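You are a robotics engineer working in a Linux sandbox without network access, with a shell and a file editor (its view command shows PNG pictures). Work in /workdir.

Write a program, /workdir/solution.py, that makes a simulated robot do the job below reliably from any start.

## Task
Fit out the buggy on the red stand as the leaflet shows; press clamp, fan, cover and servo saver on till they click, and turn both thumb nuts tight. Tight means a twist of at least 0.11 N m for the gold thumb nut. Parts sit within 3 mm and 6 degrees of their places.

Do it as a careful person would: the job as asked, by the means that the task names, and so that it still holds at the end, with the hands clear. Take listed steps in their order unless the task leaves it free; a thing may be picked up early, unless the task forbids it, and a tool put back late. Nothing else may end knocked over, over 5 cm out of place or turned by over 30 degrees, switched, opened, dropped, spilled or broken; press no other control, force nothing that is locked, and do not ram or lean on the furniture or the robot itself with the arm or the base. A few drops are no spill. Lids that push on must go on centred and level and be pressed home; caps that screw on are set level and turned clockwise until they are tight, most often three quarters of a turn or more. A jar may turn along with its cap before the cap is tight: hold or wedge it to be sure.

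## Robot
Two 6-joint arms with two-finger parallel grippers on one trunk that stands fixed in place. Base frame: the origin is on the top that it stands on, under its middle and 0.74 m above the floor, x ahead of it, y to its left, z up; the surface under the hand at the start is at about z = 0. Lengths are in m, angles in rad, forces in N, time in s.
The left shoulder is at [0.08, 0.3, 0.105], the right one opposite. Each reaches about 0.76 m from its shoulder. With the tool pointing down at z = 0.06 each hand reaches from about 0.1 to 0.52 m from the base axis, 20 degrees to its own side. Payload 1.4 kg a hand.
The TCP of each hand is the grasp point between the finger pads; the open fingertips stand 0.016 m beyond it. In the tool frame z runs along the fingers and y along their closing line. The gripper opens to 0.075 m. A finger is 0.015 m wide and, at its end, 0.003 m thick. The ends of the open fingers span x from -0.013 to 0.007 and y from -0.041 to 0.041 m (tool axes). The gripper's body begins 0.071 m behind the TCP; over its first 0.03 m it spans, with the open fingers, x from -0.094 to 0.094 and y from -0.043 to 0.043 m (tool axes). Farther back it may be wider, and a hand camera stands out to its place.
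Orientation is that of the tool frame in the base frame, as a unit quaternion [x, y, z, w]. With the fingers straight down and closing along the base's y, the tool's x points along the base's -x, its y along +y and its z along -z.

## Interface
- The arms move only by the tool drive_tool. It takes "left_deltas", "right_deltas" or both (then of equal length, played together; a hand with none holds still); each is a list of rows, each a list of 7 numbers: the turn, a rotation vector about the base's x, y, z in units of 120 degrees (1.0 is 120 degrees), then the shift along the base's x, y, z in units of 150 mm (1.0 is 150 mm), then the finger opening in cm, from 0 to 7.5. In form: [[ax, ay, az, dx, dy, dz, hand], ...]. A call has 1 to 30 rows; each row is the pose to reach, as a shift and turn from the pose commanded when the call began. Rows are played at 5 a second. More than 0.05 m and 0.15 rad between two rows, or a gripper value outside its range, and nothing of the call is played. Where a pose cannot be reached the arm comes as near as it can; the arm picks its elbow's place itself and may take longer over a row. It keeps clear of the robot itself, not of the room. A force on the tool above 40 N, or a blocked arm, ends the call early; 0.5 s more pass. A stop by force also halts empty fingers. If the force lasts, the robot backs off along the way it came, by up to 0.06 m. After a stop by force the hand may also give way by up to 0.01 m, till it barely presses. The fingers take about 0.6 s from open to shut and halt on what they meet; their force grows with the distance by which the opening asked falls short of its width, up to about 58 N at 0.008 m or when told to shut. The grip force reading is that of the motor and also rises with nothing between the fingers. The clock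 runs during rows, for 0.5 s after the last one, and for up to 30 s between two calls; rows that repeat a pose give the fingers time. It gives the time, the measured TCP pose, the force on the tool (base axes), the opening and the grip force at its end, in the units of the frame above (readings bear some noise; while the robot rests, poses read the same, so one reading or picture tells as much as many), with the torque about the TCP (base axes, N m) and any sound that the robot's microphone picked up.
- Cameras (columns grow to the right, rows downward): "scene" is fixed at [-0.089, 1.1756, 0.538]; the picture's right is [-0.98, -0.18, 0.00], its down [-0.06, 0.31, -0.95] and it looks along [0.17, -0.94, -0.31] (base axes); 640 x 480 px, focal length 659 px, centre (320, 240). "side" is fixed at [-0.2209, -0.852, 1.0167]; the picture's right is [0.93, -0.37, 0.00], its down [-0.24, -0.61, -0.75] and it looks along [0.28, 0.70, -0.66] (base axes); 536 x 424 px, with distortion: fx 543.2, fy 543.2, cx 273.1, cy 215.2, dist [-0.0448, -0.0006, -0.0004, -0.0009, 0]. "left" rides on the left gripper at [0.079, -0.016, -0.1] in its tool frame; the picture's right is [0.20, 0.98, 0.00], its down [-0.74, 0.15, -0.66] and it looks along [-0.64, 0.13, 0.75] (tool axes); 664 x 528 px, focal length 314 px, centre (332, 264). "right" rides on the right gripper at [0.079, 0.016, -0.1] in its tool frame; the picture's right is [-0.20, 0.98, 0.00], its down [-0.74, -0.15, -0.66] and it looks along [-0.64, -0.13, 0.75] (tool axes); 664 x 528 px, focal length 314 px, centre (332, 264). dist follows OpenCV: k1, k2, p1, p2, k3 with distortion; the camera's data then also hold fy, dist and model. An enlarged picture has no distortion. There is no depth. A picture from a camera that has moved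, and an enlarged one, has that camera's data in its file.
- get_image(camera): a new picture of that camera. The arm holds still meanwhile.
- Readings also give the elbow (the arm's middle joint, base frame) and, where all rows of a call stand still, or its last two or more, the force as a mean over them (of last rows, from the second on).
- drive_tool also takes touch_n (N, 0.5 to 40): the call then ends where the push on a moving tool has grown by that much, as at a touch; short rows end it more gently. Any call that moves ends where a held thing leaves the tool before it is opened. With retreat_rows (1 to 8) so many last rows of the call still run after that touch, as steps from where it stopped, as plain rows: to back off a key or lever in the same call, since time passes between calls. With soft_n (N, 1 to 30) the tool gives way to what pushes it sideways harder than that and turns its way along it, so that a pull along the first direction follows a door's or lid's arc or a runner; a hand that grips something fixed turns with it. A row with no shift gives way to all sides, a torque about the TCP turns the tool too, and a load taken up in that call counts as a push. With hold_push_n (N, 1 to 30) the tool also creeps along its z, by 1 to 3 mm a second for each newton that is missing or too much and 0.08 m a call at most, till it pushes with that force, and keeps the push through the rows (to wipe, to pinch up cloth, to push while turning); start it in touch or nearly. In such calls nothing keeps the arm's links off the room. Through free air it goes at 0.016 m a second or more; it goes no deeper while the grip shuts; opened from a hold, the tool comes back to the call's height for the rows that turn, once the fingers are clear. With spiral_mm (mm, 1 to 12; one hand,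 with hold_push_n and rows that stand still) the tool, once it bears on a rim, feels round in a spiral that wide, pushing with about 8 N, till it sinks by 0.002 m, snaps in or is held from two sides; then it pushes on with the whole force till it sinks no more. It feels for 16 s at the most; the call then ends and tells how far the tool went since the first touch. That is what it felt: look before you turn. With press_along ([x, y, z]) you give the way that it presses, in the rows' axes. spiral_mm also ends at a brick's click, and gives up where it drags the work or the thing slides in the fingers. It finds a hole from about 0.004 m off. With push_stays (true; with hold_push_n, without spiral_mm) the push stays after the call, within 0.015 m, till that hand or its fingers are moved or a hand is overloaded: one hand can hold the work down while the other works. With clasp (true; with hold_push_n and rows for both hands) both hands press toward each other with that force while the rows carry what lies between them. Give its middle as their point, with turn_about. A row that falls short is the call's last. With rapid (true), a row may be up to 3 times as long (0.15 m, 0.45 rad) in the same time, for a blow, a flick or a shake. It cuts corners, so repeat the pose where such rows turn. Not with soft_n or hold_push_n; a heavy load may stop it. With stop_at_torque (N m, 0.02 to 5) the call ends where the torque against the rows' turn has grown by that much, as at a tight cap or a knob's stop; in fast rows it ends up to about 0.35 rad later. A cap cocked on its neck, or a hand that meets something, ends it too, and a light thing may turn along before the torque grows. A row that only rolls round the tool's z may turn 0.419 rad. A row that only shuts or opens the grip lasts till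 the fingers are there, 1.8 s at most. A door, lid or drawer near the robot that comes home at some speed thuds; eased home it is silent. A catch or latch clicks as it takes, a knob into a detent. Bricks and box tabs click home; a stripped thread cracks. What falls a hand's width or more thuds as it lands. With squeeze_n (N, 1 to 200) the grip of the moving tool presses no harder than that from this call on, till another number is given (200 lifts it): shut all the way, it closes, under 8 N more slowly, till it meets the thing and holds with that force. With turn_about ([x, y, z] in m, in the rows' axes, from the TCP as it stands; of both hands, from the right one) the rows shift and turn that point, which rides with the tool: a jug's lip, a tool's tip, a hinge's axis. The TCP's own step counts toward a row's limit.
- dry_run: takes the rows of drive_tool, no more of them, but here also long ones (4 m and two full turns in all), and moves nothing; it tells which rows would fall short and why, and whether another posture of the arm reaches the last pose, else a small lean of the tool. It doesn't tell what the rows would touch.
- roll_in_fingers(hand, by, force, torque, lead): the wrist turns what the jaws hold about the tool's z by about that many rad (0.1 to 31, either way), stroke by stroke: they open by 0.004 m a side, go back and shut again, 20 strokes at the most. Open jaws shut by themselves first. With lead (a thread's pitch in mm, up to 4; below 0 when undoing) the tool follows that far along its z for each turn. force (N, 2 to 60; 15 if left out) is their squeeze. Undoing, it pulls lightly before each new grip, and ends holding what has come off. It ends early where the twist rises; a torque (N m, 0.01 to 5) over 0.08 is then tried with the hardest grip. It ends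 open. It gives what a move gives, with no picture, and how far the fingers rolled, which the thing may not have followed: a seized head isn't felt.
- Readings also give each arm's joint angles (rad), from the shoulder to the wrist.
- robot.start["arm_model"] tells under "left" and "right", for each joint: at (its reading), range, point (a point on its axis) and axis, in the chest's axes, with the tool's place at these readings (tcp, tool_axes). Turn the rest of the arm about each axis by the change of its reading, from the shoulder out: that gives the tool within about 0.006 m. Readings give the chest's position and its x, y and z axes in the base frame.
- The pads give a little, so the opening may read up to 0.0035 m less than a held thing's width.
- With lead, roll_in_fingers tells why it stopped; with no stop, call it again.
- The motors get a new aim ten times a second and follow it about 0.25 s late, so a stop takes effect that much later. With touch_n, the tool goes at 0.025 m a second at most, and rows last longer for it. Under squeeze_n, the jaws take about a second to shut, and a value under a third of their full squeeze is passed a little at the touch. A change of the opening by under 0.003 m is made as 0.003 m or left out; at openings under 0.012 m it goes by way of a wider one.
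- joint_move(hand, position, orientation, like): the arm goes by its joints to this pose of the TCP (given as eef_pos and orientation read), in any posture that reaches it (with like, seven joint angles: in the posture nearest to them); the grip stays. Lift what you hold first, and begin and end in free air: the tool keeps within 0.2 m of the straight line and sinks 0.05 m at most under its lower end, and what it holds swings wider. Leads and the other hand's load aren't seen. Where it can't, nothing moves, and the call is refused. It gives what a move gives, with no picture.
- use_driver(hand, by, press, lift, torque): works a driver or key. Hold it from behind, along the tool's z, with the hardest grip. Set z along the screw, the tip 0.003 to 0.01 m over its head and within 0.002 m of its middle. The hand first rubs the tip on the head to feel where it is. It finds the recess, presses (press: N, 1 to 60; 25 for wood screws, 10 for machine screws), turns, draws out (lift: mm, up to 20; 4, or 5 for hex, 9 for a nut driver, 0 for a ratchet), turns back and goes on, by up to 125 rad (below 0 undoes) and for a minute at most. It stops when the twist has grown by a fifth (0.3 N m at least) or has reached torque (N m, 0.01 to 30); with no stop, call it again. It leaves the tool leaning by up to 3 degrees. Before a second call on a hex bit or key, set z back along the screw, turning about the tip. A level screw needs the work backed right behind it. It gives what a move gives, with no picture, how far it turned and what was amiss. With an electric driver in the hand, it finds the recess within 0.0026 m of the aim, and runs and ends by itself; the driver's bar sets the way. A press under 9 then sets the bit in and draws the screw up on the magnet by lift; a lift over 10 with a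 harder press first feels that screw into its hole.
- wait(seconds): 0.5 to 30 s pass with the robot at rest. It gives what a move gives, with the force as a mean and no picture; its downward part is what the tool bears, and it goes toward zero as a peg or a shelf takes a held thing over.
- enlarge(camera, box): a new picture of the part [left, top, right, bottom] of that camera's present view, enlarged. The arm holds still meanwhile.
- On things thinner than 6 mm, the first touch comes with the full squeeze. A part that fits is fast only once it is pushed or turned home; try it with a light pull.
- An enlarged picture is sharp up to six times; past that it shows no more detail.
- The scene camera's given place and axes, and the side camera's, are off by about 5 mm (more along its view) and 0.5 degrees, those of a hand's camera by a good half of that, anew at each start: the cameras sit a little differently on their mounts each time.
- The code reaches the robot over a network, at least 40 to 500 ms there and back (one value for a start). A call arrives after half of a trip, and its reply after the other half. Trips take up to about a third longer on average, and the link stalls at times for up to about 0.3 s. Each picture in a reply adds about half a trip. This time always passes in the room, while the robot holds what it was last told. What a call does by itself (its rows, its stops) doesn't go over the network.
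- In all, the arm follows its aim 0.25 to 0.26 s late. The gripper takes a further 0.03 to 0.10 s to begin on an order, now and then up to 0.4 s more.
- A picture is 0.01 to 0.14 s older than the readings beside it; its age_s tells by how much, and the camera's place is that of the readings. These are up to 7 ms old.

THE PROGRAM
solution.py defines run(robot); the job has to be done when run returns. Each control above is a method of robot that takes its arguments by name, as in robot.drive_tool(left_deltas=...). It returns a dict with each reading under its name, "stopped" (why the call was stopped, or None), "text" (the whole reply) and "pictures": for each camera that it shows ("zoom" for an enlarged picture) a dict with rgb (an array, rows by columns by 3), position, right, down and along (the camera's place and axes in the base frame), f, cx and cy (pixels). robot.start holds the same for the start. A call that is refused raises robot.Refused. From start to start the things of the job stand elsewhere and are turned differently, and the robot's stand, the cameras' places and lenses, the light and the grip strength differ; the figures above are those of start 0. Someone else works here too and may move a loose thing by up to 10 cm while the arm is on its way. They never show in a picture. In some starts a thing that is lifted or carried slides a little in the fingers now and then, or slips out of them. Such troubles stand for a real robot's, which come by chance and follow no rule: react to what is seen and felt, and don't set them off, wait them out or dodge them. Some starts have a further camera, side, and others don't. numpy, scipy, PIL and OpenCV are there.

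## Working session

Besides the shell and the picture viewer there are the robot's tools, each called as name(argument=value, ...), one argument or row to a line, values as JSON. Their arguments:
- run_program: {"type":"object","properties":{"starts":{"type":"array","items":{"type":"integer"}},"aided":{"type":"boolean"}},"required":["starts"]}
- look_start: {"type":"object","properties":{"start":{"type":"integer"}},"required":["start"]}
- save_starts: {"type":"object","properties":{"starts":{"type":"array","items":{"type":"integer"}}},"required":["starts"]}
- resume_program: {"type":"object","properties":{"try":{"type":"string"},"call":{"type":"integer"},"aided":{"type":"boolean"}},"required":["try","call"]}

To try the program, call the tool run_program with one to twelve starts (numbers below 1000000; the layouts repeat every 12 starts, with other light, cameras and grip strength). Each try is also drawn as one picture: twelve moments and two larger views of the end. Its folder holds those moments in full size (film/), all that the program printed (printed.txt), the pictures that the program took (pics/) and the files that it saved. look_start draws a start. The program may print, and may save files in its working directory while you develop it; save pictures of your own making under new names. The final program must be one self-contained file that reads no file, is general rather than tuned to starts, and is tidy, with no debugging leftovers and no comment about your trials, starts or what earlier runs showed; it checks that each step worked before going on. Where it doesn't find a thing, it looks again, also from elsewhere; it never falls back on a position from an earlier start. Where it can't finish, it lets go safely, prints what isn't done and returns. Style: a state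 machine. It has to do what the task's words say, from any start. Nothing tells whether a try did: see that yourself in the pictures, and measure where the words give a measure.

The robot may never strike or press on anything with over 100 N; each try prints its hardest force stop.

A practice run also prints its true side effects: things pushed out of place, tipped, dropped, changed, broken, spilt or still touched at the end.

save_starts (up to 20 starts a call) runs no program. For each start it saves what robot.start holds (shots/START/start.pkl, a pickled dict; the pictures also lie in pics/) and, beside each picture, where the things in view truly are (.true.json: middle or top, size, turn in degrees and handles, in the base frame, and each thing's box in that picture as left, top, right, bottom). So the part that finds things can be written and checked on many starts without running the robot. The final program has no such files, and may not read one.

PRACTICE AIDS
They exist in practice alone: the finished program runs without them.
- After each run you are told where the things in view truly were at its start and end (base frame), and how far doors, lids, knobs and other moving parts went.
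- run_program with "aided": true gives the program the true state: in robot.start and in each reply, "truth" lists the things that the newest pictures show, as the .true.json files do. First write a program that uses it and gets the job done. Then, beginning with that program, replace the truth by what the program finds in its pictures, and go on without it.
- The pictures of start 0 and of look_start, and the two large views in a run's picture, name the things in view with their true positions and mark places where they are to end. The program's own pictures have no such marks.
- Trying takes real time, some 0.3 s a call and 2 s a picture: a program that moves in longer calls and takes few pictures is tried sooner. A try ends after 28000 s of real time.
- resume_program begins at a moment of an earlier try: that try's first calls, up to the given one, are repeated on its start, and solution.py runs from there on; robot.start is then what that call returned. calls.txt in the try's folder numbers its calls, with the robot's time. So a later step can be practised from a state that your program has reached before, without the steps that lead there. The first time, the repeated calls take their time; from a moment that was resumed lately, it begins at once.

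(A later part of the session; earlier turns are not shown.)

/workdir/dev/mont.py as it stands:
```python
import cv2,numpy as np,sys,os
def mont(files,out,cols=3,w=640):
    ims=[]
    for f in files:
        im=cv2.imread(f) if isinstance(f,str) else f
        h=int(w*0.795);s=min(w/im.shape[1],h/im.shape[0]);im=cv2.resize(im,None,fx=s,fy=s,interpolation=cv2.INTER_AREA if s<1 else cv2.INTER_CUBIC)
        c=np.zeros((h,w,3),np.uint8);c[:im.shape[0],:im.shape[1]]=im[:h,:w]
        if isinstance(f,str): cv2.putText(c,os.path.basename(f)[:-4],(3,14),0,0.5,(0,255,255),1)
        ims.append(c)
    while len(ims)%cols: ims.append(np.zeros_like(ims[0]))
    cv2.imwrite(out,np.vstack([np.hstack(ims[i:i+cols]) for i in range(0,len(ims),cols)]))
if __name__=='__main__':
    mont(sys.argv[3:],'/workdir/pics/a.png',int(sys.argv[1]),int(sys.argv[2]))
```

```bash
cd /workdir && cat src/s4_vision.py
```

```text
from s2_shapes import *  # DEV

# ----------------------------------------------------------------------------------------------------------------------
# Pictures, and the fitting of shapes to the edges in them
# ----------------------------------------------------------------------------------------------------------------------
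def features(rgb):
    """Log brightness and two hue values that change little with shade."""
    rgb = np.asarray(rgb, np.float32)
    level = rgb.mean(-1) + 16
    r, g, b = rgb[..., 0], rgb[..., 1], rgb[..., 2]
    return np.stack([np.log(level), (r - g) / level, ((r + g) / 2 - b) / level], -1)


COLOUR_FEATURES = features(list(COLOURS.values()))


class Lens:
    def __init__(self, f, centre, size):
        self.f, self.centre, self.size = float(f), np.float32(centre) - 0.5, np.array(size)

    def project(self, points):
        return points[..., :2] / np.maximum(points[..., 2:], 0.002) * self.f + self.centre

    def rays(self, pixels):
        return unit(np.concatenate([(pixels - self.centre) / self.f, np.ones_like(pixels[..., :1])], -1))

    def inside(self, pixels, margin=0):
        return np.all((pixels >= margin) & (pixels <= self.size - 1 - margin), -1)

    def pick(self, image, pixels, outside=0):
        pixels = np.int32(pixels + 0.5)
        column, row = np.clip(pixels[..., 0], 0, self.size[0] - 1), np.clip(pixels[..., 1], 0, self.size[1] - 1)
        return np.where((column == pixels[..., 0]) & (row == pixels[..., 1]), image[row, column], outside)

    def cover(self, things, spheres=()):
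        """The pixels that (shape, pose) pairs and spheres take up, all given in the camera's frame."""
        mask = np.zeros(self.size[::-1], np.uint8)
        for shape, where in things:
            seen = apply(where, shape.corners)
            pixels, ends = np.int32(np.rint(self.project(seen))), np.cumsum([0] + [len(solid) for solid in shape.solids])
            for first, last in zip(ends, ends[1:]):
                if seen[first:last, 2].max() > 0.02:
                    cv2.fillConvexPoly(mask, cv2.convexHull(pixels[first:last]), 1)
        for sphere in spheres:
            if sphere[2] > max(sphere[3], 0.4 * norm(sphere[:3])):
                radius = self.f * sphere[3] * norm(sphere[:3]) / sphere[2] ** 2
                cv2.circle(mask, np.int32(self.project(sphere[:3])).tolist(), int(radius), 1, -1)
        return mask


class View(Lens):
    """One picture, freed of distortion."""

    def __init__(self, picture):
        rgb = np.asarray(picture['rgb'], np.uint8)
        super().__init__(picture['f'], (picture['cx'], picture['cy']), rgb.shape[1::-1])
        if picture.get('dist') is not None:
            given, plain = [np.array([[self.f, 0, self.centre[0]], [0, fy, self.centre[1]], [0, 0, 1]])
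                            for fy in (picture.get('fy', self.f), self.f)]
            rgb = cv2.undistort(rgb, given, np.array(picture['dist'], float), None, plain)
        self.rgb = cv2.GaussianBlur(np.float32(rgb), (0, 0), 0.8)

    def sample(self, pixels):
        grid = np.float32(pixels).reshape(len(pixels), -1, 2)
        values = cv2.remap(self.rgb, grid, None, cv2.INTER_LINEAR, borderMode=cv2.BORDER_REPLICATE)
        return values.reshape(pixels.shape[:-1] + (3,))


TONES = {  # spans of warmth (as a share of the wood's), of tint (away from green) and of log brightness over the wood's
    'wood': ((0.75, 1.25), (-0.06, 0.06), (-0.3, 0.25)), 'plate': ((-1, 0.4), (-0.1, 0.08), (-0.5, 9)),
    'black': ((-0.7, 1.5), (-0.1, 0.15), (-9, -0.25)), 'white': ((-0.4, 0.45), (-0.07, 0.07), (0.15, 9)),
    'silver': ((-0.4, 0.7), (-0.07, 0.07), (-0.2, 9)), 'clear': ((-0.1, 0.68), (-0.05, 0.05), (-0.05, 0.5)),
    'gold': ((1.35, 99), (-0.3, -0.03), (-9, 9)), 'orange': ((2.2, 99), (-0.03, 0.42), (-9, 9)),
    'groove': ((2.2, 99), (-0.03, 0.6), (-9, 9)), 'red': ((1.5, 99), (0.35, 9), (-9, 9)),
    'band': ((1.5, 99), (0.25, 0.7), (-9, 9)), 'label': ((0.6, 99), (0.08, 0.65), (-0.5, 9)),
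    'stand': ((1, 99), (0.2, 9), (-9, 9)), 'purple': ((-9, 0.3), (0.15, 9), (-9, 9)),
    'blue': ((-99, -0.7), (-9, 0.1), (-9, 9)), 'any': ((-99, 99), (-9, 9), (-9, 9)),
}
WOOD_WARMTH = 0.45
COMPASS = np.float32(rot(2, np.arange(16) * np.pi / 8)[:, :2, 0])


def colour_bit(name):
    return 1 << COLOUR_NAMES.index(name)




class Record(Lens):
    """A picture reduced to the colours that each pixel may have, one bit for each, and none where the view is screened.

    Tones are taken against the wood nearby, which shares their light, shade and glare.
    """

    def __init__(self, view, camera, screened):
        super().__init__(view.f, view.centre + 0.5, view.size)
        self.camera = camera
        tones = np.log(view.rgb + 12) @ np.float32([[1, 0, -1], [0.66, -1, 0.34], [1 / 3] * 3]).T

        def like_wood(warmth, leeway, tint):
            return (np.abs(tones[..., 0] - warmth) < leeway) & (np.abs(tones[..., 1]) < tint) & (tones[..., 2] > 3.7) & (screened == 0)

        plain = tones[like_wood(WOOD_WARMTH, 0.16, 0.06) & (tones[..., 2] < 5.1)]
        if len(plain) > 2000:
            tones[..., :2] -= np.median(plain[::7, :2], 0) - (WOOD_WARMTH, 0)
        wood = like_wood(np.interp(tones[..., 2], (4.9, 5.25, 5.45, 5.55), (0.46, 0.4, 0.28, 0.2)), 0.13, 0.05)
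        sums = cv2.resize(np.dstack([tones * wood[..., None], np.float32(wood)]), None, fx=0.25, fy=0.25, interpolation=cv2.INTER_AREA)
        sums = sum(share * cv2.GaussianBlur(sums, (0, 0), width * view.f) for width, share in ((0.0065, 1), (0.02, 0.05)))
        sums += np.float32([WOOD_WARMTH, 0, 4.7, 1]) * 1e-4
        nearby = cv2.resize(sums[..., :3] / sums[..., 3:], wood.shape[::-1])
        tones = np.dstack([tones[..., 0] / nearby[..., 0], tones[..., 1], tones[..., 2] - nearby[..., 2]])
        self.colours = np.zeros(wood.shape, np.int32)
        for name, spans in TONES.items():
            self.colours[(cv2.inRange(tones, *np.array(spans, float).T) > 0) & (screened == 0)] |= colour_bit(name)

    def at(self, pixels):
        return self.pick(self.colours, pixels)

    def detail(self, points):
        """How much this picture counts at points of the world."""
        return np.minimum(self.f / 1500 / norm(points - self.camera[:3, 3]), 1.5) ** 2

    def shows(self, points):
        return self.detail(points) @ (self.at(self.project(apply(inv(self.camera), points))) > 0)


class Pattern:
    """Coloured points on a shape as it rests on the table. Pictures should show these colours, and wood round them."""

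    def __init__(self, shape, rest, turns=1):
        points, normals, colours = shape.surface(np.clip(shape.radius / 7, 3 * MM, 12 * MM))
        self.rest = shifted(rest, -apply(rest, shape.middle) * (1, 1, 0))
        points, normals, corners = apply(self.rest, points), normals @ rest[:3, :3].T, apply(self.rest, shape.corners)
        chances = (normals[:, 2] + 0.5).clip(0) * (colours != COLOUR_NAMES.index('any')) / np.bincount(colours)[colours] ** 0.7
        shown = np.random.default_rng(0).choice(len(points), min(300, np.count_nonzero(chances)), False, chances / chances.sum())
        self.points, self.normals, self.bits = np.float32(points[shown]), np.float32(normals[shown]), 1 << colours[shown]
        self.hull = np.float32(corners[np.unique((corners @ ball('any', 1, 0)[1].T).argmax(0))])
        self.middle, self.reach = apply(self.rest, shape.middle), norm(corners - corners.mean(0)).max()
        self.yaws = np.arange(24 // turns if rest[2, 2] > 0.9 else 24) * 15 * DEG

    def scores(self, places, records, count=None):
        """How well pictures show the shape at some places (x, y, yaw), from 0 to 1."""
        poses, middles = flat(places[:, 0], places[:, 1], 0, places[:, 2]), places * (1, 1, 0) + self.middle
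        tally = Tally(len(places))
        shown = np.array([record.detail(middles) * record.inside(record.project(apply(inv(record.camera), middles)), -0.2 * record.f)
                          for record in records])
        for record, detail in zip(records, shown):
            near = np.nonzero(detail > 0.12 * shown.max(0))[0]
            local = np.float32(inv(record.camera) @ poses[near])
            eyes = np.float32(inv(local)[:, :3, 3] - self.middle)
            corners = record.project(apply(local, self.hull))
            outmost = np.take_along_axis(corners, (corners @ COMPASS.T).argmax(1)[..., None], 1)
            ring = (outmost + np.roll(outmost, 1, 1)) / 2 + (COMPASS + np.roll(COMPASS, 1, 0)) * (0.0025 * record.f / norm(eyes))[:, None, None]
            tally.add(near, detail[near], record.at(record.project(apply(local, self.points[:count]))),
                      self.bits[:count], np.maximum(unit(eyes) @ self.normals[:count].T, 0), record.at(ring))
        return tally.scores()

    def likely(self, points, records):
        """Those points of the table where a patch of the shape's size and colours shows the most clearly."""
        tally, bits = Tally(len(points)), np.bitwise_or.reduce(self.bits)
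        for record in records:
            seen = apply(inv(record.camera), points + 0.7 * self.middle)
            pixels = record.project(seen)[:, None]
            ring = pixels + COMPASS[::2] * (self.reach * record.f / norm(seen))[:, None, None]
            tally.add(slice(None), record.detail(points), record.at(pixels), bits, np.ones((1, 1)), record.at(ring))
        scores = tally.scores()
        return points[np.argsort(-scores)[:min(200, np.count_nonzero(scores > 0.15))]]

    def best(self, points, records, count):
        """The best few spots for the shape near some points of the table, each in several turns: scores and poses."""
        places = np.column_stack([np.repeat(points[:, :2], len(self.yaws), 0), np.tile(self.yaws, len(points))])
        scores = np.concatenate([self.scores(some, records, 70) for some in np.array_split(places, len(places) // 4000 + 1)])
        random, found, step = np.random.default_rng(0), [], 0.003 + self.reach / 20
        for _ in range(count):
            if scores.max(initial=0) < 0.05:
                break
            near = norm(places[:, :2] - places[scores.argmax(), :2]) < 0.6 * self.reach
            sectors = np.rint(wrap(places[:, 2] - places[scores.argmax(), 2]) / (60 * DEG)) % 6
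            tried = places[[np.argmax((scores + 1) * near * (sectors == sector)) for sector in np.unique(sectors)]]
            scores[near] = 0
            points = self.points[:20] + tried[0] * (1, 1, 0)
            telling = sorted(records, key=lambda record: -record.shows(points))[:8]
            for spread in np.array([1, 0.8, 0.6, 0.4, 0.3, 0.2])[:, None] * (step, step, 0.13):
                tried = tried[:, None] + random.normal(size=(30, 3)) * spread * np.linspace(0, 1.3, 30)[:, None]
                rated = self.scores(tried.reshape(-1, 3), telling).reshape(len(tried), -1)
                tried = tried[np.arange(len(tried)), rated.argmax(1)]
            found += zip(rated.max(1), flat(tried[:, 0], tried[:, 1], 0, tried[:, 2]) @ self.rest)
        return found


BACKDROP = 0.5


class Tally:
    """Sums up, over pictures, how much of a shape has the right colours and how much round it is wood."""

    def __init__(self, count):
        self.shown, self.right = np.zeros((2, 2, count))

    def add(self, which, detail, colours, wanted, weights, ring):
        weights = weights / weights.sum(1, keepdims=True)
        self.shown[:, which] += detail * [(weights * (colours > 0)).sum(1), (ring > 0).mean(1)]
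        ground = np.maximum(ring & colour_bit('wood') > 0, BACKDROP * (ring & colour_bit('backdrop') > 0))
        self.right[:, which] += detail * [(weights * (colours & wanted > 0)).sum(1), ground.mean(1)]

    def scores(self):
        return (self.right / (self.shown + [[0.08], [0.03]])).prod(0)


class Outline:
    """Points on the visible edges of a shape, with the change of colour that is expected across each."""

    def __init__(self, view, shape, where, others=(), count=500):
        self.view = view
        ends = shape.corners[shape.edges]
        facing = np.einsum('ijk,ik->ij', shape.normals, inv(where)[:3, 3] - ends[:, 0]) > 0
        seen = apply(where, ends)
        used = (facing[:, 0] != facing[:, 1]) | (facing.all(1) & shape.sharp)
        corners = view.project(seen)
        used &= (seen[..., 2].max(1) > 0.02) & (corners.max(1) > 0).all(1) & (corners.min(1) < view.size).all(1)
        used = np.nonzero(used)[0]
        length = norm(seen[used, 1] - seen[used, 0]) * view.f / np.maximum(seen[used, :, 2].mean(1), 0.05)
        total = np.r_[0, np.cumsum(length)]
        spacing = max(2.5, min(total[-1] / (2.5 * count), 9.0))
        marks = np.arange(spacing / 2, total[-1], spacing)
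        k = np.searchsorted(total, marks, 'right') - 1
        edge, t = used[k], ((marks - total[k]) / length[k])[:, None]
        points = seen[edge, 0] * (1 - t) + seen[edge, 1] * t
        pixels = view.project(points)
        keep = (points[:, 2] > 0.02) & view.inside(pixels, 4)
        edge, t, points, pixels = edge[keep], t[keep], points[keep], pixels[keep]
        along = unit(view.project(points + 1e-4 * unit(seen[edge, 1] - seen[edge, 0])) - pixels)
        across = along[:, ::-1] * (-1, 1)
        rays = view.rays(np.vstack([pixels + s * across for s in (-0.3, 0.3, -2.5, 2.5)]))
        hits = cast([(shape, where), *others], rays)
        distance, colour, normal, thing = [h.reshape((4, len(pixels)) + h.shape[1:]) for h in hits]
        depth = norm(points)
        keep = (distance[:2].max(0) > depth - 0.0008) & (thing[:2] == 0).any(0) & ((thing[:2] == 0) | (distance[:2] > depth - 0.0012)).all(0)
        keep &= (colour != COLOUR_NAMES.index('any')).all(0) & (colour[0] == colour[2]) & (colour[1] == colour[3])
        self.contrast = COLOUR_FEATURES[colour[1]] - COLOUR_FEATURES[colour[0]]
        self.plain = colour[0] == colour[1]
        keep &= ~self.plain | ((normal[0] * normal[1]).sum(1) < 0.8) & (colour[0] != COLOUR_NAMES.index('black'))
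        self.contrast, self.plain, self.colours = self.contrast[keep], self.plain[keep], colour[:2, keep].T
        self.edge, self.t = edge[keep], t[keep]
        self.points, self.pixels, self.across = apply(inv(where), points[keep]), pixels[keep], across[keep]
        self.spacing = spacing

    def candidates(self, reach, step):
        """The strength and the exact offset of each edge that the picture shows across each point, within reach steps."""
        offsets = np.arange(-reach - 3, reach + 4)[:, None, None] * step
        along = self.across[:, ::-1] * (1, -1)
        grid = np.swapaxes(self.pixels + offsets * self.across, 0, 1)
        rgb = sum(self.view.sample(grid + s * step * along[:, None]) for s in (-1.2, 0, 1.2)) / 3
        profile = features(rgb)
        change = profile[:, 3:-1] - profile[:, 1:-3]
        expected = self.contrast * (0.6, 1.5, 1.5)
        signed = np.einsum('ijk,ik->ij', change * (1, 1.5, 1.5), unit(expected))
        value = np.where(self.plain[:, None], 0.5 * np.abs(change[..., 0]), np.maximum(signed, 0))
        value /= value + np.where(self.plain, 0.1, np.clip(0.12 * norm(expected), 0.04, 0.15))[:, None]
        here = value[:, 1:-1]
        strength = here * ((here >= value[:, :-2]) & (here > value[:, 2:]) & (here > 0.25))
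        slope = rgb[:, 2:] - rgb[:, :-2]
        near = np.einsum('ijck,ijc->ijk', np.lib.stride_tricks.sliding_window_view(slope, 5, 1), slope[:, 2:-2])
        top = near[..., 1:4].argmax(-1)[..., None]
        before, peak, after = np.moveaxis(np.take_along_axis(near, top + np.arange(3), -1), -1, 0)
        fine = np.clip(0.5 * (before - after) / np.minimum(before - 2 * peak + after, -1e-6), -0.6, 0.6)
        return strength, (np.arange(-reach, reach + 1) + top[..., 0] - 1 + fine) * step

    def slopes(self, where):
        """How each point moves across its edge (px) with a small step of the shape in its own frame."""
        seen = apply(where, self.points)
        push = np.c_[self.across, -(self.across * seen[:, :2]).sum(1) / seen[:, 2]] * self.view.f / seen[:, 2:]
        push = push @ where[:3, :3]
        return np.c_[push, np.cross(self.points, push)]

    def offsets(self, where):
        return ((self.view.project(apply(where, self.points)) - self.pixels) * self.across).sum(1)


class Fit:
    """The pose of a shape in a camera that best explains the edges in some pictures, given a guess and its spread."""

    def __init__(self, views, shape, guess, spread, others=(), reaches=(10, 5, 3), start=None, count=500):
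        prior = np.diag(1 / np.square(spread)) if np.ndim(spread) == 1 else np.linalg.inv(spread)
        self.where = guess if start is None else start
        self.information, self.score, self.points, self.matches = np.zeros((6, 6)), 0.0, 0, []
        finest = max(v.f for v in views)
        for reach in reaches:
            found = []
            for view in views:
                outline = Outline(view, shape, self.where, others, count)
                if len(outline.points):
                    span = max(3.0, reach * view.f / finest)
                    step = max(1.0, span / 14)
                    found.append((outline, span, *outline.candidates(int(span / step) + 1, step)))
            if not found:
                self.score = 0.0
                return
            for narrow in (0.6, 0.4, 0.25, 0.2):
                self.refine(found, narrow, guess, prior)

    def refine(self, found, narrow, guess, prior):
        information, pull, self.matches, good, total = np.zeros((6, 6)), np.zeros(6), [], 0.0, 0.0
        for outline, span, strength, offset in found:
            width = max(0.8, narrow * span)
            miss = offset - outline.offsets(self.where)[:, None]
            value = strength ** 2 * np.exp(-0.5 * (miss / width) ** 2)
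            best = value.argmax(1)[:, None]
            weight, miss = np.take_along_axis(value, best, 1)[:, 0], np.take_along_axis(miss, best, 1)[:, 0]
            slopes = outline.slopes(self.where)
            share = weight * min(1.0, outline.spacing / 12) / (1.2 * width) ** 2
            information += slopes.T @ (slopes * share[:, None])
            pull += slopes.T @ (share * miss)
            counts = np.where(outline.plain, 0.2, 1.0) * outline.spacing / outline.view.f
            good += (counts * np.minimum(1, weight / 0.25)).sum()
            total += counts.sum()
            self.matches.append((outline, miss, weight))
        step = np.linalg.solve(information + prior, pull - prior @ step_of(inv(guess) @ self.where))
        self.where = self.where @ nudge(step)
        self.information, self.score = information, good / total
        self.points = sum(len(outline.points) for outline, *_ in found)


def best_shift(view, shape, where, others=(), reach=40):
    """Turns a camera's guess of a shape's pose by the shift of its outline that meets the most edges."""
    outline = Outline(view, shape, where, others, 300)
    use = ~outline.plain
    if use.sum() < 12:
        return where, 0.0
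    step = max(1.0, reach / 24)
    n = int(reach / step)
    shifts = np.stack(np.meshgrid(*[np.arange(-n, n + 1) * step] * 2), -1).reshape(-1, 2)
    smooth = cv2.GaussianBlur(features(view.rgb), (0, 0), 0.7 * step)
    slope = np.dstack([cv2.Sobel(smooth, cv2.CV_32F, 1, 0), cv2.Sobel(smooth, cv2.CV_32F, 0, 1)]) * step / 4
    at = np.rint(outline.pixels[use, None] + shifts).astype(int)
    inside = view.inside(at)
    at = np.clip(at, 0, view.size - 1)
    expected = unit(outline.contrast[use] * (0.6, 1.5, 1.5)) * (1, 1.5, 1.5)
    pattern = np.float32(np.hstack([expected * outline.across[use, :1], expected * outline.across[use, 1:]]))
    value = np.einsum('ijk,ik->ij', slope[at[..., 1], at[..., 0]], pattern)
    score = (value / (np.abs(value) + 0.12) * inside).mean(0)
    middle = outline.pixels[use].mean(0)
    a, b = view.rays(np.array([middle, middle + shifts[score.argmax()]]))
    return pose(turn(np.cross(a, b))) @ where, score.max()
```

```bash
cd /workdir && cat dev/m.py; ls runs/037_start46/fit07[3-9]* ; python dev/m.py 2 runs/037_start46/fit0505p.jpg runs/037_start46/fit0737p.jpg runs/037_start46/fit0748l.jpg runs/037_start46/fit0751l.jpg
```

```text
import sys,glob,cv2
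sys.path.insert(0,'/workdir/dev')
from mont import mont
n=int(sys.argv[1]);fs=sys.argv[2:];ims=[]
for f in fs:
    im=cv2.imread(f);cv2.putText(im,f.split('/')[-1][:24],(5,22),0,.7,(0,255,255),2);ims.append(im)
mont(ims,'/workdir/pics/a.png',n,min(664,1920//n))
runs/037_start46/fit0733b.jpg
runs/037_start46/fit0733p.jpg
runs/037_start46/fit0737p.jpg
runs/037_start46/fit0748l.jpg
runs/037_start46/fit0751b.jpg
runs/037_start46/fit0751l.jpg
runs/037_start46/fit0791b.jpg
runs/037_start46/fit0791l.jpg
```

View /workdir/pics/a.png

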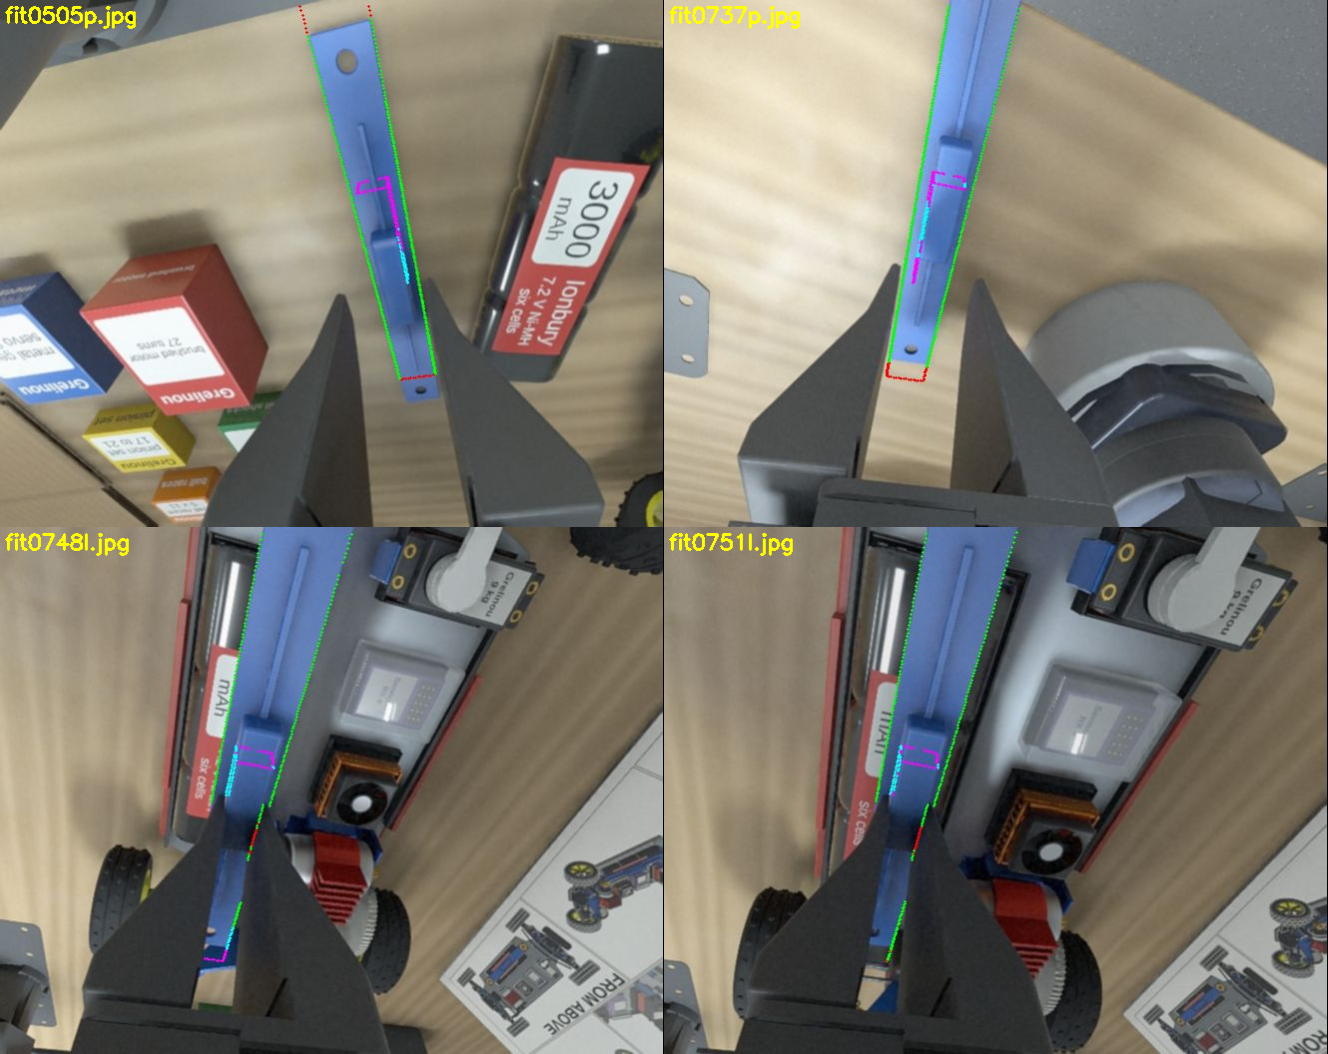

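```bash
cd /workdir && sed -n '/CHECKPOINT seat 7/,$p' runs/037_start47/out.txt | grep -v "truth speed\| hop \| sunk \|File \|~~\|\^\^" | cut -c1-140 | head -90; grep -n "TROUBLE\|off after" runs/037_start4*/out.txt | cut -c1-150
```

```text
645 1201s CHECKPOINT seat 7
647 1207s load servo saver 0.52 280 [-0.77 -0.15 -0.49] [-0.18 0.67 1.35]
650 1212s load servo saver 0.62 276 [0.42 -0.02 -0.53] [-0.09 0.4 -0.1]
650 1213s buggy left 0.67 1077 [0.43 0.28 -0.08 -0.76 -0.04 5.3]
650 1213s    truth servo saver at [22.0 82.0 97.0] yaw 0 tilt 1 | error [-0.27 1.19 1.46] -0.28
650 1213s part servo 0.93 394 [-0.17 -0.51 -0.48] [-0.14 -0.01 -0.21]
650 1213s    truth servo at [31.0 76.0 64.0] yaw 0 tilt 0 | error [0.43 -0.78 -1.04] -0.13
694 1268s pull [1.17 0.62 5.1 0.12 -0.28 0.19] [2.6 -1.6 0.1]
697 1273s load servo saver 0.62 280 [0.28 -0.04 -0.53] [0.01 0.13 0.29]
697 1275s buggy left 0.66 1086 [-1.26 0.89 -0.44 8.0 3.2 1.89]
697 1275s    truth servo saver at [22.0 82.0 95.0] yaw 0 tilt 1 | error [0.42 1.22 1.58] -0.33
697 1275s part servo 0.93 351 [0.55 -0.13 -0.32] [-0.19 0.05 0.31]
697 1275s    truth servo at [32.0 76.0 64.0] yaw 0 tilt 0 | error [-0 -0.84 -1.36] 0.18
727 1319s pull [-0.93 1.52 4.6 0.21 -0.07 -0.17] [-0.1 1.4 -1.6]
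730 1324s load servo saver 0.62 285 [0.17 -0.06 -0.29] [0.12 0.06 0.16]
730 1325s buggy left 0.65 1075 [0.01 0.76 0.26 3.6 1.41 3.7]
730 1325s    truth servo saver at [20.0 84.0 92.0] yaw 0 tilt 1 | error [0.34 0.84 2.25] 0.11
730 1326s part servo 0.92 365 [-0.51 -0.01 -0.18] [-0.02 -0.02 -0.02]
730 1326s    truth servo at [31.0 76.0 64.0] yaw 0 tilt 0 | error [0.48 -0.84 -1.54] 0.16
761 1374s pull [-0.67 0.76 3.4 0.3 0.06 -0.15] [0 0.1 -1.2]
764 1378s load servo saver 0.63 283 [0.12 -0.04 -0.13] [0.11 0.23 0.22]
764 1379s buggy left 0.66 1057 [-0.41 0.68 -0.05 2.61 2.09 3.2]
764 1379s    truth servo saver at [22.0 83.0 93.0] yaw 0 tilt 1 | error [0.17 1.3 2.09] 0.06
764 1380s part servo 0.92 332 [0.47 -0.18 -0.07] [0.03 0.03 -0.15]
764 1380s    truth servo at [32.0 76.0 64.0] yaw 0 tilt 0 | error [-0.03 -1.03 -1.61] 0.01
764 1380s TROUBLE the servo saver does not go into its place
765 1385s aside 0.04 [150.0 40.0 0]
767 1389s load servo saver 0.65 289 [-0.17 -0.08 0.74] [0.12 0.49 0.23]
773 1394s put down 0.91 [0 -0.7 2.8]
777 1395s CHECKPOINT choose 7
777 1397s MOVE servo saver left 0 0 > 0 0 seat 0 tip [0 0 3] w 15.0
779 1400s part servo saver 1 335 [0.64 -2.42 0.28] [0.06 0.04 0.35]
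779 1400s    truth servo saver at [154.0 46.0 6.0] yaw -19.0 tilt 0 | error [0.31 -0.21 0.29] -0.49
786 1403s grip [0.11 2.13 2.06] 13.9 15.0 49.4 [-0.8 0.4 -0.3]
787 1404s lifted 13.9 [0.2 -0.4 -1.1] [0.03 0.33 -2.72]
788 1405s CHECKPOINT seat 7
790 1407s load servo saver 0.73 150 [-0.36 -0.29 1.49] [0.14 18.6 -0.43]
793 1412s load servo saver 0.63 173 [-0.87 0.09 0.09] [0.08 -8.8 2.22]
793 1412s buggy left 0.8 542 [-0.44 -0.73 -0.64 0.2 -0.72 -1.45]
793 1412s    truth servo saver at [22.0 84.0 102.0] yaw -9.0 tilt 17 | error [0.25 2.09 -1.97] 6.6
793 1413s part servo 0.87 318 [0.32 1.32 0.47] [0.06 0.1 0.32]
793 1413s    truth servo at [32.0 76.0 64.0] yaw 0 tilt 0 | error [0.33 0.26 -1.14] 0.33
808 1430s press 9 [-0.44 0.72 -0.97 0.29 0.06 -0.07] [1.5 0.3 6.8]
809 1431s press 15 [-0.24 1.41 -1.48 0.38 0.03 -0] [1.1 -1.7 12.2]
810 1432s press 21 [-0.69 1.59 -1.89 0.39 0.06 -0.03] [1 -1.3 17.0]
811 1433s press 27 [-1.67 2.25 -3.2 0.58 0.1 -0.06] [0.6 0.1 20.9]
812 1435s press 33 [-2.35 3.8 -7.6 1.28 0.92 -0.12] [0.6 1 25.4]
813 1437s    HEARD snap None
813 1437s press 39 [-3.1 3.5 -8.7 1.37 1.05 -0.16] [1.2 0.5 28.8]
819 1444s buggy left 0.76 742 [-0.15 0.85 -0.25 2.98 6.0 2.49]
819 1444s part servo saver 0.98 224 [0.07 -0.85 0.23] [0.02 0.32 -5.1]
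819 1444s    truth servo saver at [23.0 84.0 86.0] yaw -6.0 tilt 0 | error [-0.14 -0.39 1.23] 0.92
820 1445s CHECKPOINT choose 8
820 1447s MOVE pack right 0.12 6.0 > 0.2 6.0 seat 0 tip [0 0 9.0] w 47.0
823 1453s part pack 0.69 869 [0.35 -0.71 -0.26] [-0.02 -0.42 0.1]
823 1453s    truth pack at [-153.0 -182.0 12.0] yaw 57.0 tilt 0 | error [0.36 -1.29 -0.26] 0.12
828 1456s grip [-0.24 -0.15 0.87] 45.9 47.0 50.0 [0.4 0.2 1.2]
829 1456s lifted 45.9 [-0.4 0.2 -4.9] [0.6 1.09 -0.56]
830 1457s CHECKPOINT seat 8
831 1469s off after travel [4.1 -8.2 33.8 -16.5 1.69 -2.51]
834 1471s load pack 0.88 730 [-0.75 1.16 0.07] [1.28 -0.35 -0.11]
837 1474s load pack 0.86 712 [0.27 0.02 -0.29] [0.18 0.26 -0.17]
837 1476s buggy right 0.85 522 [0.04 0.4 -0.59 4.7 3.8 -2.35]
837 1476s    truth pack at [-34.0 0 69.0] yaw 0 tilt 1 | error [-0.66 -0.59 0.38] 0.26
844 1481s rim [-2.79 2.6 6.8 -0.01 -0.18 0.12] [1.1 2 0.6]
845 1482s dip [-4.3 5.0 6.6 2.61 3.9 -0.2] [2.3 4.7 1.5]
846 1484s slid [1.76 1.4 6.0 2.41 3.3 -0.09] [-2.5 3.3 -1.9]
847 1486s level [1.71 -0.41 5.3 0.51 -0.44 -0.07] [-2.7 -1.1 0.9]
848 1487s down [-1.44 1.36 4.7 0.56 -0.08 0.02] [0 -2 4.9]
849 1488s pull [-0.11 0.26 4.4 -0.05 0.09 0.13] [-0.2 -1.3 -4.0]
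852 1490s load pack 0.85 689 [-0.46 -0.04 -0.11] [0.56 -2.59 -0.29]
852 1491s buggy right 0.84 511 [-0.1 -0.16 -0.46 3.5 2.31 -1.15]
852 1492s    truth pack at [-34.0 2 69.0] yaw 0 tilt 3 | error [-0.81 -1.17 0.1] -0.05
857 1496s rim [-3.2 2.43 5.9 -0.1 -0.08 0.06] [0.5 0.8 0.8]
858 1497s dip [-3.7 3.3 6.1 2.29 3.7 0] [1.1 2.7 0.8]
859 1498s slid [1.38 -0.92 5.8 2.13 3.4 -0.26] [-0.5 2.8 -0.9]
860 1500s level [2.89 -1.33 2.28 -0.16 -0.99 -0.11] [-1.2 3.1 1.9]
861 1501s down [-0.49 -0.02 2.16 -0.07 -0.56 0.17] [-1.6 -2.4 3.5]
Traceback (most recent call last):
runs/037_start46/out.txt:70:82 187s off after travel [11.4 -15.0 23.8 -11.8 8.5 10.1]
runs/037_start46/out.txt:355:182 545s off after travel [14.7 -25.1 10.4 -0.72 6.9 6.1]
runs/037_start46/out.txt:567:415 949s off after travel [2.27 22.6 -24.9 11.2 1.29 4.9]
runs/037_start47/out.txt:1:1 2s off after travel [12.1 -17.0 16.0 -5.7 40.1 7.0]
runs/037_start47/out.txt:44:71 142s off after travel [13.3 -23.6 21.1 -15.5 16.0 14.0]
runs/037_start47/out.txt:211:184 393s off after travel [-18.6 19.7 -8.7 3.5 -6.7 -18.3]
runs/037_start47/out.txt:244:246 486s TROUBLE the fingers did not close on the strap as they should
runs/037_start47/out.txt:266:276 597s TROUBLE the fingers did not close on the strap as they should
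runs/037_start47/out.txt:281:290 649s TROUBLE the fingers did not close on the strap as they should
runs/037_start47/out.txt:294:306 703s TROUBLE the fingers did not close on the strap as they should
runs/037_start47/out.txt:307:321 760s TROUBLE the fingers did not close on the strap as they should
runs/037_start47/out.txt:409:477 1028s off after travel [-5.1 19.1 -38.7 16.9 -3.6 -4.2]
runs/037_start47/out.txt:594:764 1380s TROUBLE the servo saver does not go into its place
runs/037_start47/out.txt:636:831 1469s off after travel [4.1 -8.2 33.8 -16.5 1.69 -2.51]
```

```bash
cd /workdir && cat src/s2_shapes.py
```

```text
from s1_geometry import *  # DEV

# ----------------------------------------------------------------------------------------------------------------------
# Shapes: unions of coloured convex solids, given in mm
# ----------------------------------------------------------------------------------------------------------------------
COLOURS = {
    'wood': (120, 95, 62), 'plate': (118, 126, 130), 'black': (24, 24, 25), 'hand': (42, 42, 42),
    'blue': (25, 72, 150), 'stand': (150, 52, 42), 'red': (120, 18, 14), 'orange': (165, 68, 14),
    'purple': (66, 30, 104), 'gold': (150, 108, 26), 'yellow': (130, 122, 14), 'white': (190, 190, 186),
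    'silver': (120, 120, 118), 'clear': (140, 135, 125), 'band': (120, 30, 12), 'label': (170, 60, 55),
    'groove': (100, 22, 4), 'any': (0, 0, 0), 'backdrop': (90, 95, 100),
}
COLOUR_NAMES = list(COLOURS)
FIELD_REACH = 0.08


def prism(colour, outline, axis, low, high):
    """A convex outline drawn out along an axis; the outline's coordinates are the other two, in their order."""
    outline = np.array(outline, float)
    return colour, np.vstack([np.insert(outline, axis, end, axis=1) for end in (low, high)])


def block(colour, x, y, z):
    """A box; each side is given by its two ends, or by its length where it is centred."""
    x, y, z = [(-s / 2, s / 2) if np.isscalar(s) else s for s in (x, y, z)]
    return prism(colour, [(x[0], y[0]), (x[1], y[0]), (x[1], y[1]), (x[0], y[1])], 2, *z)


def rounded(colour, x, y, z, radius):
    """A box with rounded edges."""
    corners = block(colour, x, y, z)[1]
    outward = np.sign(corners - corners.mean(0))
    ways = unit(list(itertools.product((0, 1), repeat=3))[1:])
    return colour, np.vstack([corners + outward * radius * (way - 1) for way in ways])


def disc(colour, axis, diameter, low, high, at=(0, 0), sides=32):
    a = np.arange(sides) * 2 * np.pi / sides
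    return prism(colour, np.c_[np.cos(a), np.sin(a)] * diameter / 2 + at, axis, low, high)


def rod(colour, start, end, diameter):
    along = unit(np.subtract(end, start))
    u = unit(np.cross(along, (0.3, 0.9, 0.2)))
    a = np.arange(14)[:, None] * np.pi / 7
    ring = (np.cos(a) * u + np.sin(a) * np.cross(along, u)) * diameter / 2
    return colour, np.vstack([ring + start, ring + end])


def ball(colour, diameter, at):
    ways = [way for way in itertools.product(range(-2, 3), repeat=3) if any(way)]
    return colour, unit(ways) * diameter / 2 + at


def tray(colour, x, y, size_x, size_y, z, wall):
    """Four walls round a free rectangle of the given size."""
    a, b = size_x / 2, size_y / 2
    return ([block(colour, (x + s * a, x + s * (a + wall)), (y - b - wall, y + b + wall), z) for s in (-1, 1)]
            + [block(colour, (x - a, x + a), (y + s * b, y + s * (b + wall)), z) for s in (-1, 1)])


def mirrored(solids, axis=0):
    flip = np.where(np.arange(3) == axis, -1, 1)
    return solids + [(colour, corners * flip) for colour, corners in solids]


class Body:
    """Something that takes room. Its field holds the distances to it on a grid: the origin, the step and the values."""

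    def distance(self, points):
        """Distance of points in the body's frame from it, up to FIELD_REACH; below zero inside."""
        origin, step, values = self.field
        near = ndimage.map_coordinates(values, ((points - origin) / step).T, order=1, mode='nearest')
        box = norm(np.maximum(np.maximum(self.low - points, points - self.high), 0))
        return np.where(box > near.clip(0), np.minimum(box, FIELD_REACH), near)


class Relief(Body):
    """Things of unknown shape, given by their heights on a grid."""

    exact, solids = 0, ()

    def __init__(self, origin, step, heights):
        full = heights[..., None] > np.arange(int((heights.max() + FIELD_REACH) / step) + 2) * step + 1e-4
        values = np.float32(ndimage.distance_transform_edt(~full)) - np.float32(0.5)
        self.field = origin, step, np.minimum(values * np.float32(step), FIELD_REACH)
        self.low, self.high = origin, origin + np.array(full.shape) * step
        self.middle = (self.low + self.high) / 2


class Shape(Body):
    """Solids with their planes and edges. Those in `rough` hide and obstruct, but their edges are not looked for."""

    def __init__(self, solids, rough=()):
        self.exact = len(solids)
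        solids = list(solids) + list(rough)
        self.colour = np.array([COLOUR_NAMES.index(colour) for colour, _ in solids])
        self.solids = [np.array(corners, float) * MM for _, corners in solids]
        self.corners = np.vstack(self.solids)
        self.centres = np.array([(c.min(0) + c.max(0)) / 2 for c in self.solids])
        self.radii = np.array([norm(c - m).max() for c, m in zip(self.solids, self.centres)])
        self.low, self.high = self.corners.min(0), self.corners.max(0)
        self.middle, self.radius = (self.low + self.high) / 2, norm(self.high - self.low) / 2
        planes, edges, normals, first = [], [], [], 0
        for index, corners in enumerate(self.solids):
            hull = ConvexHull(corners)
            planes.append(hull.equations[np.unique(hull.equations.round(5) + 0.0, axis=0, return_index=True)[1]])
            for face, neighbours in enumerate(hull.neighbors if index < self.exact else ()):
                for k, other in enumerate(neighbours):
                    pair = hull.equations[[face, other], :3]
                    if other > face and pair[0] @ pair[1] < 0.99999:
                        edges.append(np.delete(hull.simplices[face], k) + first)
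                        normals.append(pair)
            first += len(corners)
        most = max(len(p) for p in planes)
        self.planes = np.array([p[np.arange(most) % len(p)] for p in planes])
        self.edges, self.normals = np.array(edges, int).reshape(-1, 2), np.array(normals).reshape(-1, 2, 3)
        self.sharp = (self.normals[:, 0] * self.normals[:, 1]).sum(1) < 0.8

    def cast(self, eye, rays):
        """For unit rays from a point: the distance to the first solid (inf for none), its index and its normal."""
        offsets = self.centres - eye
        along = rays @ offsets.T
        ray, solid = np.nonzero(((offsets ** 2).sum(1) - along ** 2 < self.radii ** 2) & (along > -self.radii))
        distance, index, normal = np.full(len(rays), np.inf), np.zeros(len(rays), int), np.zeros((len(rays), 3))
        if len(ray):
            height = (self.planes[..., :3] @ eye + self.planes[..., 3])[solid]
            slope = np.einsum('ijk,ik->ij', self.planes[solid, :, :3], rays[ray])
            slope[np.abs(slope) < 1e-12] = 1e-12
            reach = -height / slope
            entries = np.where(slope < 0, reach, -np.inf)
            entry = entries.max(1)
            hits = np.nonzero((entry < np.where(slope > 0, reach, np.inf).min(1)) & (entry > 0))[0]
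            hits = hits[np.argsort(-entry[hits])]
            distance[ray[hits]], index[ray[hits]] = entry[hits], solid[hits]
            normal[ray[hits]] = self.planes[solid[hits], entries[hits].argmax(1), :3]
        return distance, index, normal

    def field(self):
        step = max(1.5 * MM, self.radius / 100) if self.exact else 4 * MM
        pad = np.clip(0.4 * self.radius, 0.021, FIELD_REACH)
        origin = self.low - pad
        axes = [np.arange(a, b + pad + step, step, dtype=np.float32) for a, b in zip(origin, self.high)]
        values = np.full([len(a) for a in axes], FIELD_REACH, np.float32)
        for corners, planes in zip(self.solids, self.planes):
            low, high = corners.min(0), corners.max(0)
            part = tuple(slice(*np.searchsorted(a, (u - FIELD_REACH, v + FIELD_REACH))) for a, u, v in zip(axes, low, high))
            grid = np.ix_(*[a[s] for a, s in zip(axes, part)])
            box = np.sqrt(sum(np.float32(np.maximum(np.maximum(u - g, g - v), 0)) ** 2 for g, u, v in zip(grid, low, high)))
            distance = np.where(box > 0, box, np.float32(-1))
            for a, b, c, d in np.float32(np.unique(planes, axis=0)):
                np.maximum(distance, a * grid[0] + b * grid[1] + (c * grid[2] + d), out=distance)
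            np.minimum(values[part], distance, out=values[part])
        return origin, step, values

    def surface(self, spacing):
        """Points all over the outside, with their normals and colours."""
        found = []
        for corners, colour in zip(self.solids, self.colour):
            hull = ConvexHull(corners)
            for (a, b, c), plane in zip(corners[hull.simplices], hull.equations):
                n = int(max(norm(b - a), norm(c - a), norm(c - b)) / spacing * 1.5) + 1
                u, v = np.array([(i, j) for i in range(n + 1) for j in range(n + 1 - i)]).T[..., None] / n
                points = a + u * (b - a) + v * (c - a)
                found.append(np.c_[points, np.tile(np.r_[plane[:3], colour], (len(points), 1))])
        found = np.vstack(found)
        probes = found[:, :3] + 0.02 * MM * found[:, 3:6]
        for planes in self.planes:
            outside = (probes @ planes[:, :3].T + planes[:, 3]).max(1) > 0
            found, probes = found[outside], probes[outside]
        cells = np.c_[np.floor(found[:, :3] / spacing), np.rint(found[:, 3:6] * 0.8), found[:, 6]]
        order = np.argsort(norm(found[:, :3] / spacing - cells[:, :3] - 0.5))
        found = found[order[np.unique(cells[order], axis=0, return_index=True)[1]]]
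        return found[:, :3], found[:, 3:6], found[:, 6].astype(int)


def cast(things, rays):
    """Casts rays from the camera at (shape, pose in the camera) pairs: distance, colour, normal and thing of each hit."""
    distance, normal = np.full(len(rays), np.inf), np.zeros((len(rays), 3))
    colour, thing = np.full(len(rays), COLOUR_NAMES.index('wood')), np.full(len(rays), -1)
    for k, (shape, where) in enumerate(things):
        middle = apply(where, shape.middle)
        near = np.nonzero(middle @ middle - (rays @ middle) ** 2 < shape.radius ** 2)[0]
        if len(near):
            d, index, n = shape.cast(inv(where)[:3, 3], rays[near] @ where[:3, :3])
            nearer = d < distance[near]
            hit = near[nearer]
            distance[hit], colour[hit], thing[hit] = d[nearer], shape.colour[index[nearer]], k
            normal[hit] = n[nearer] @ where[:3, :3].T
    return distance, colour, normal, thing
```

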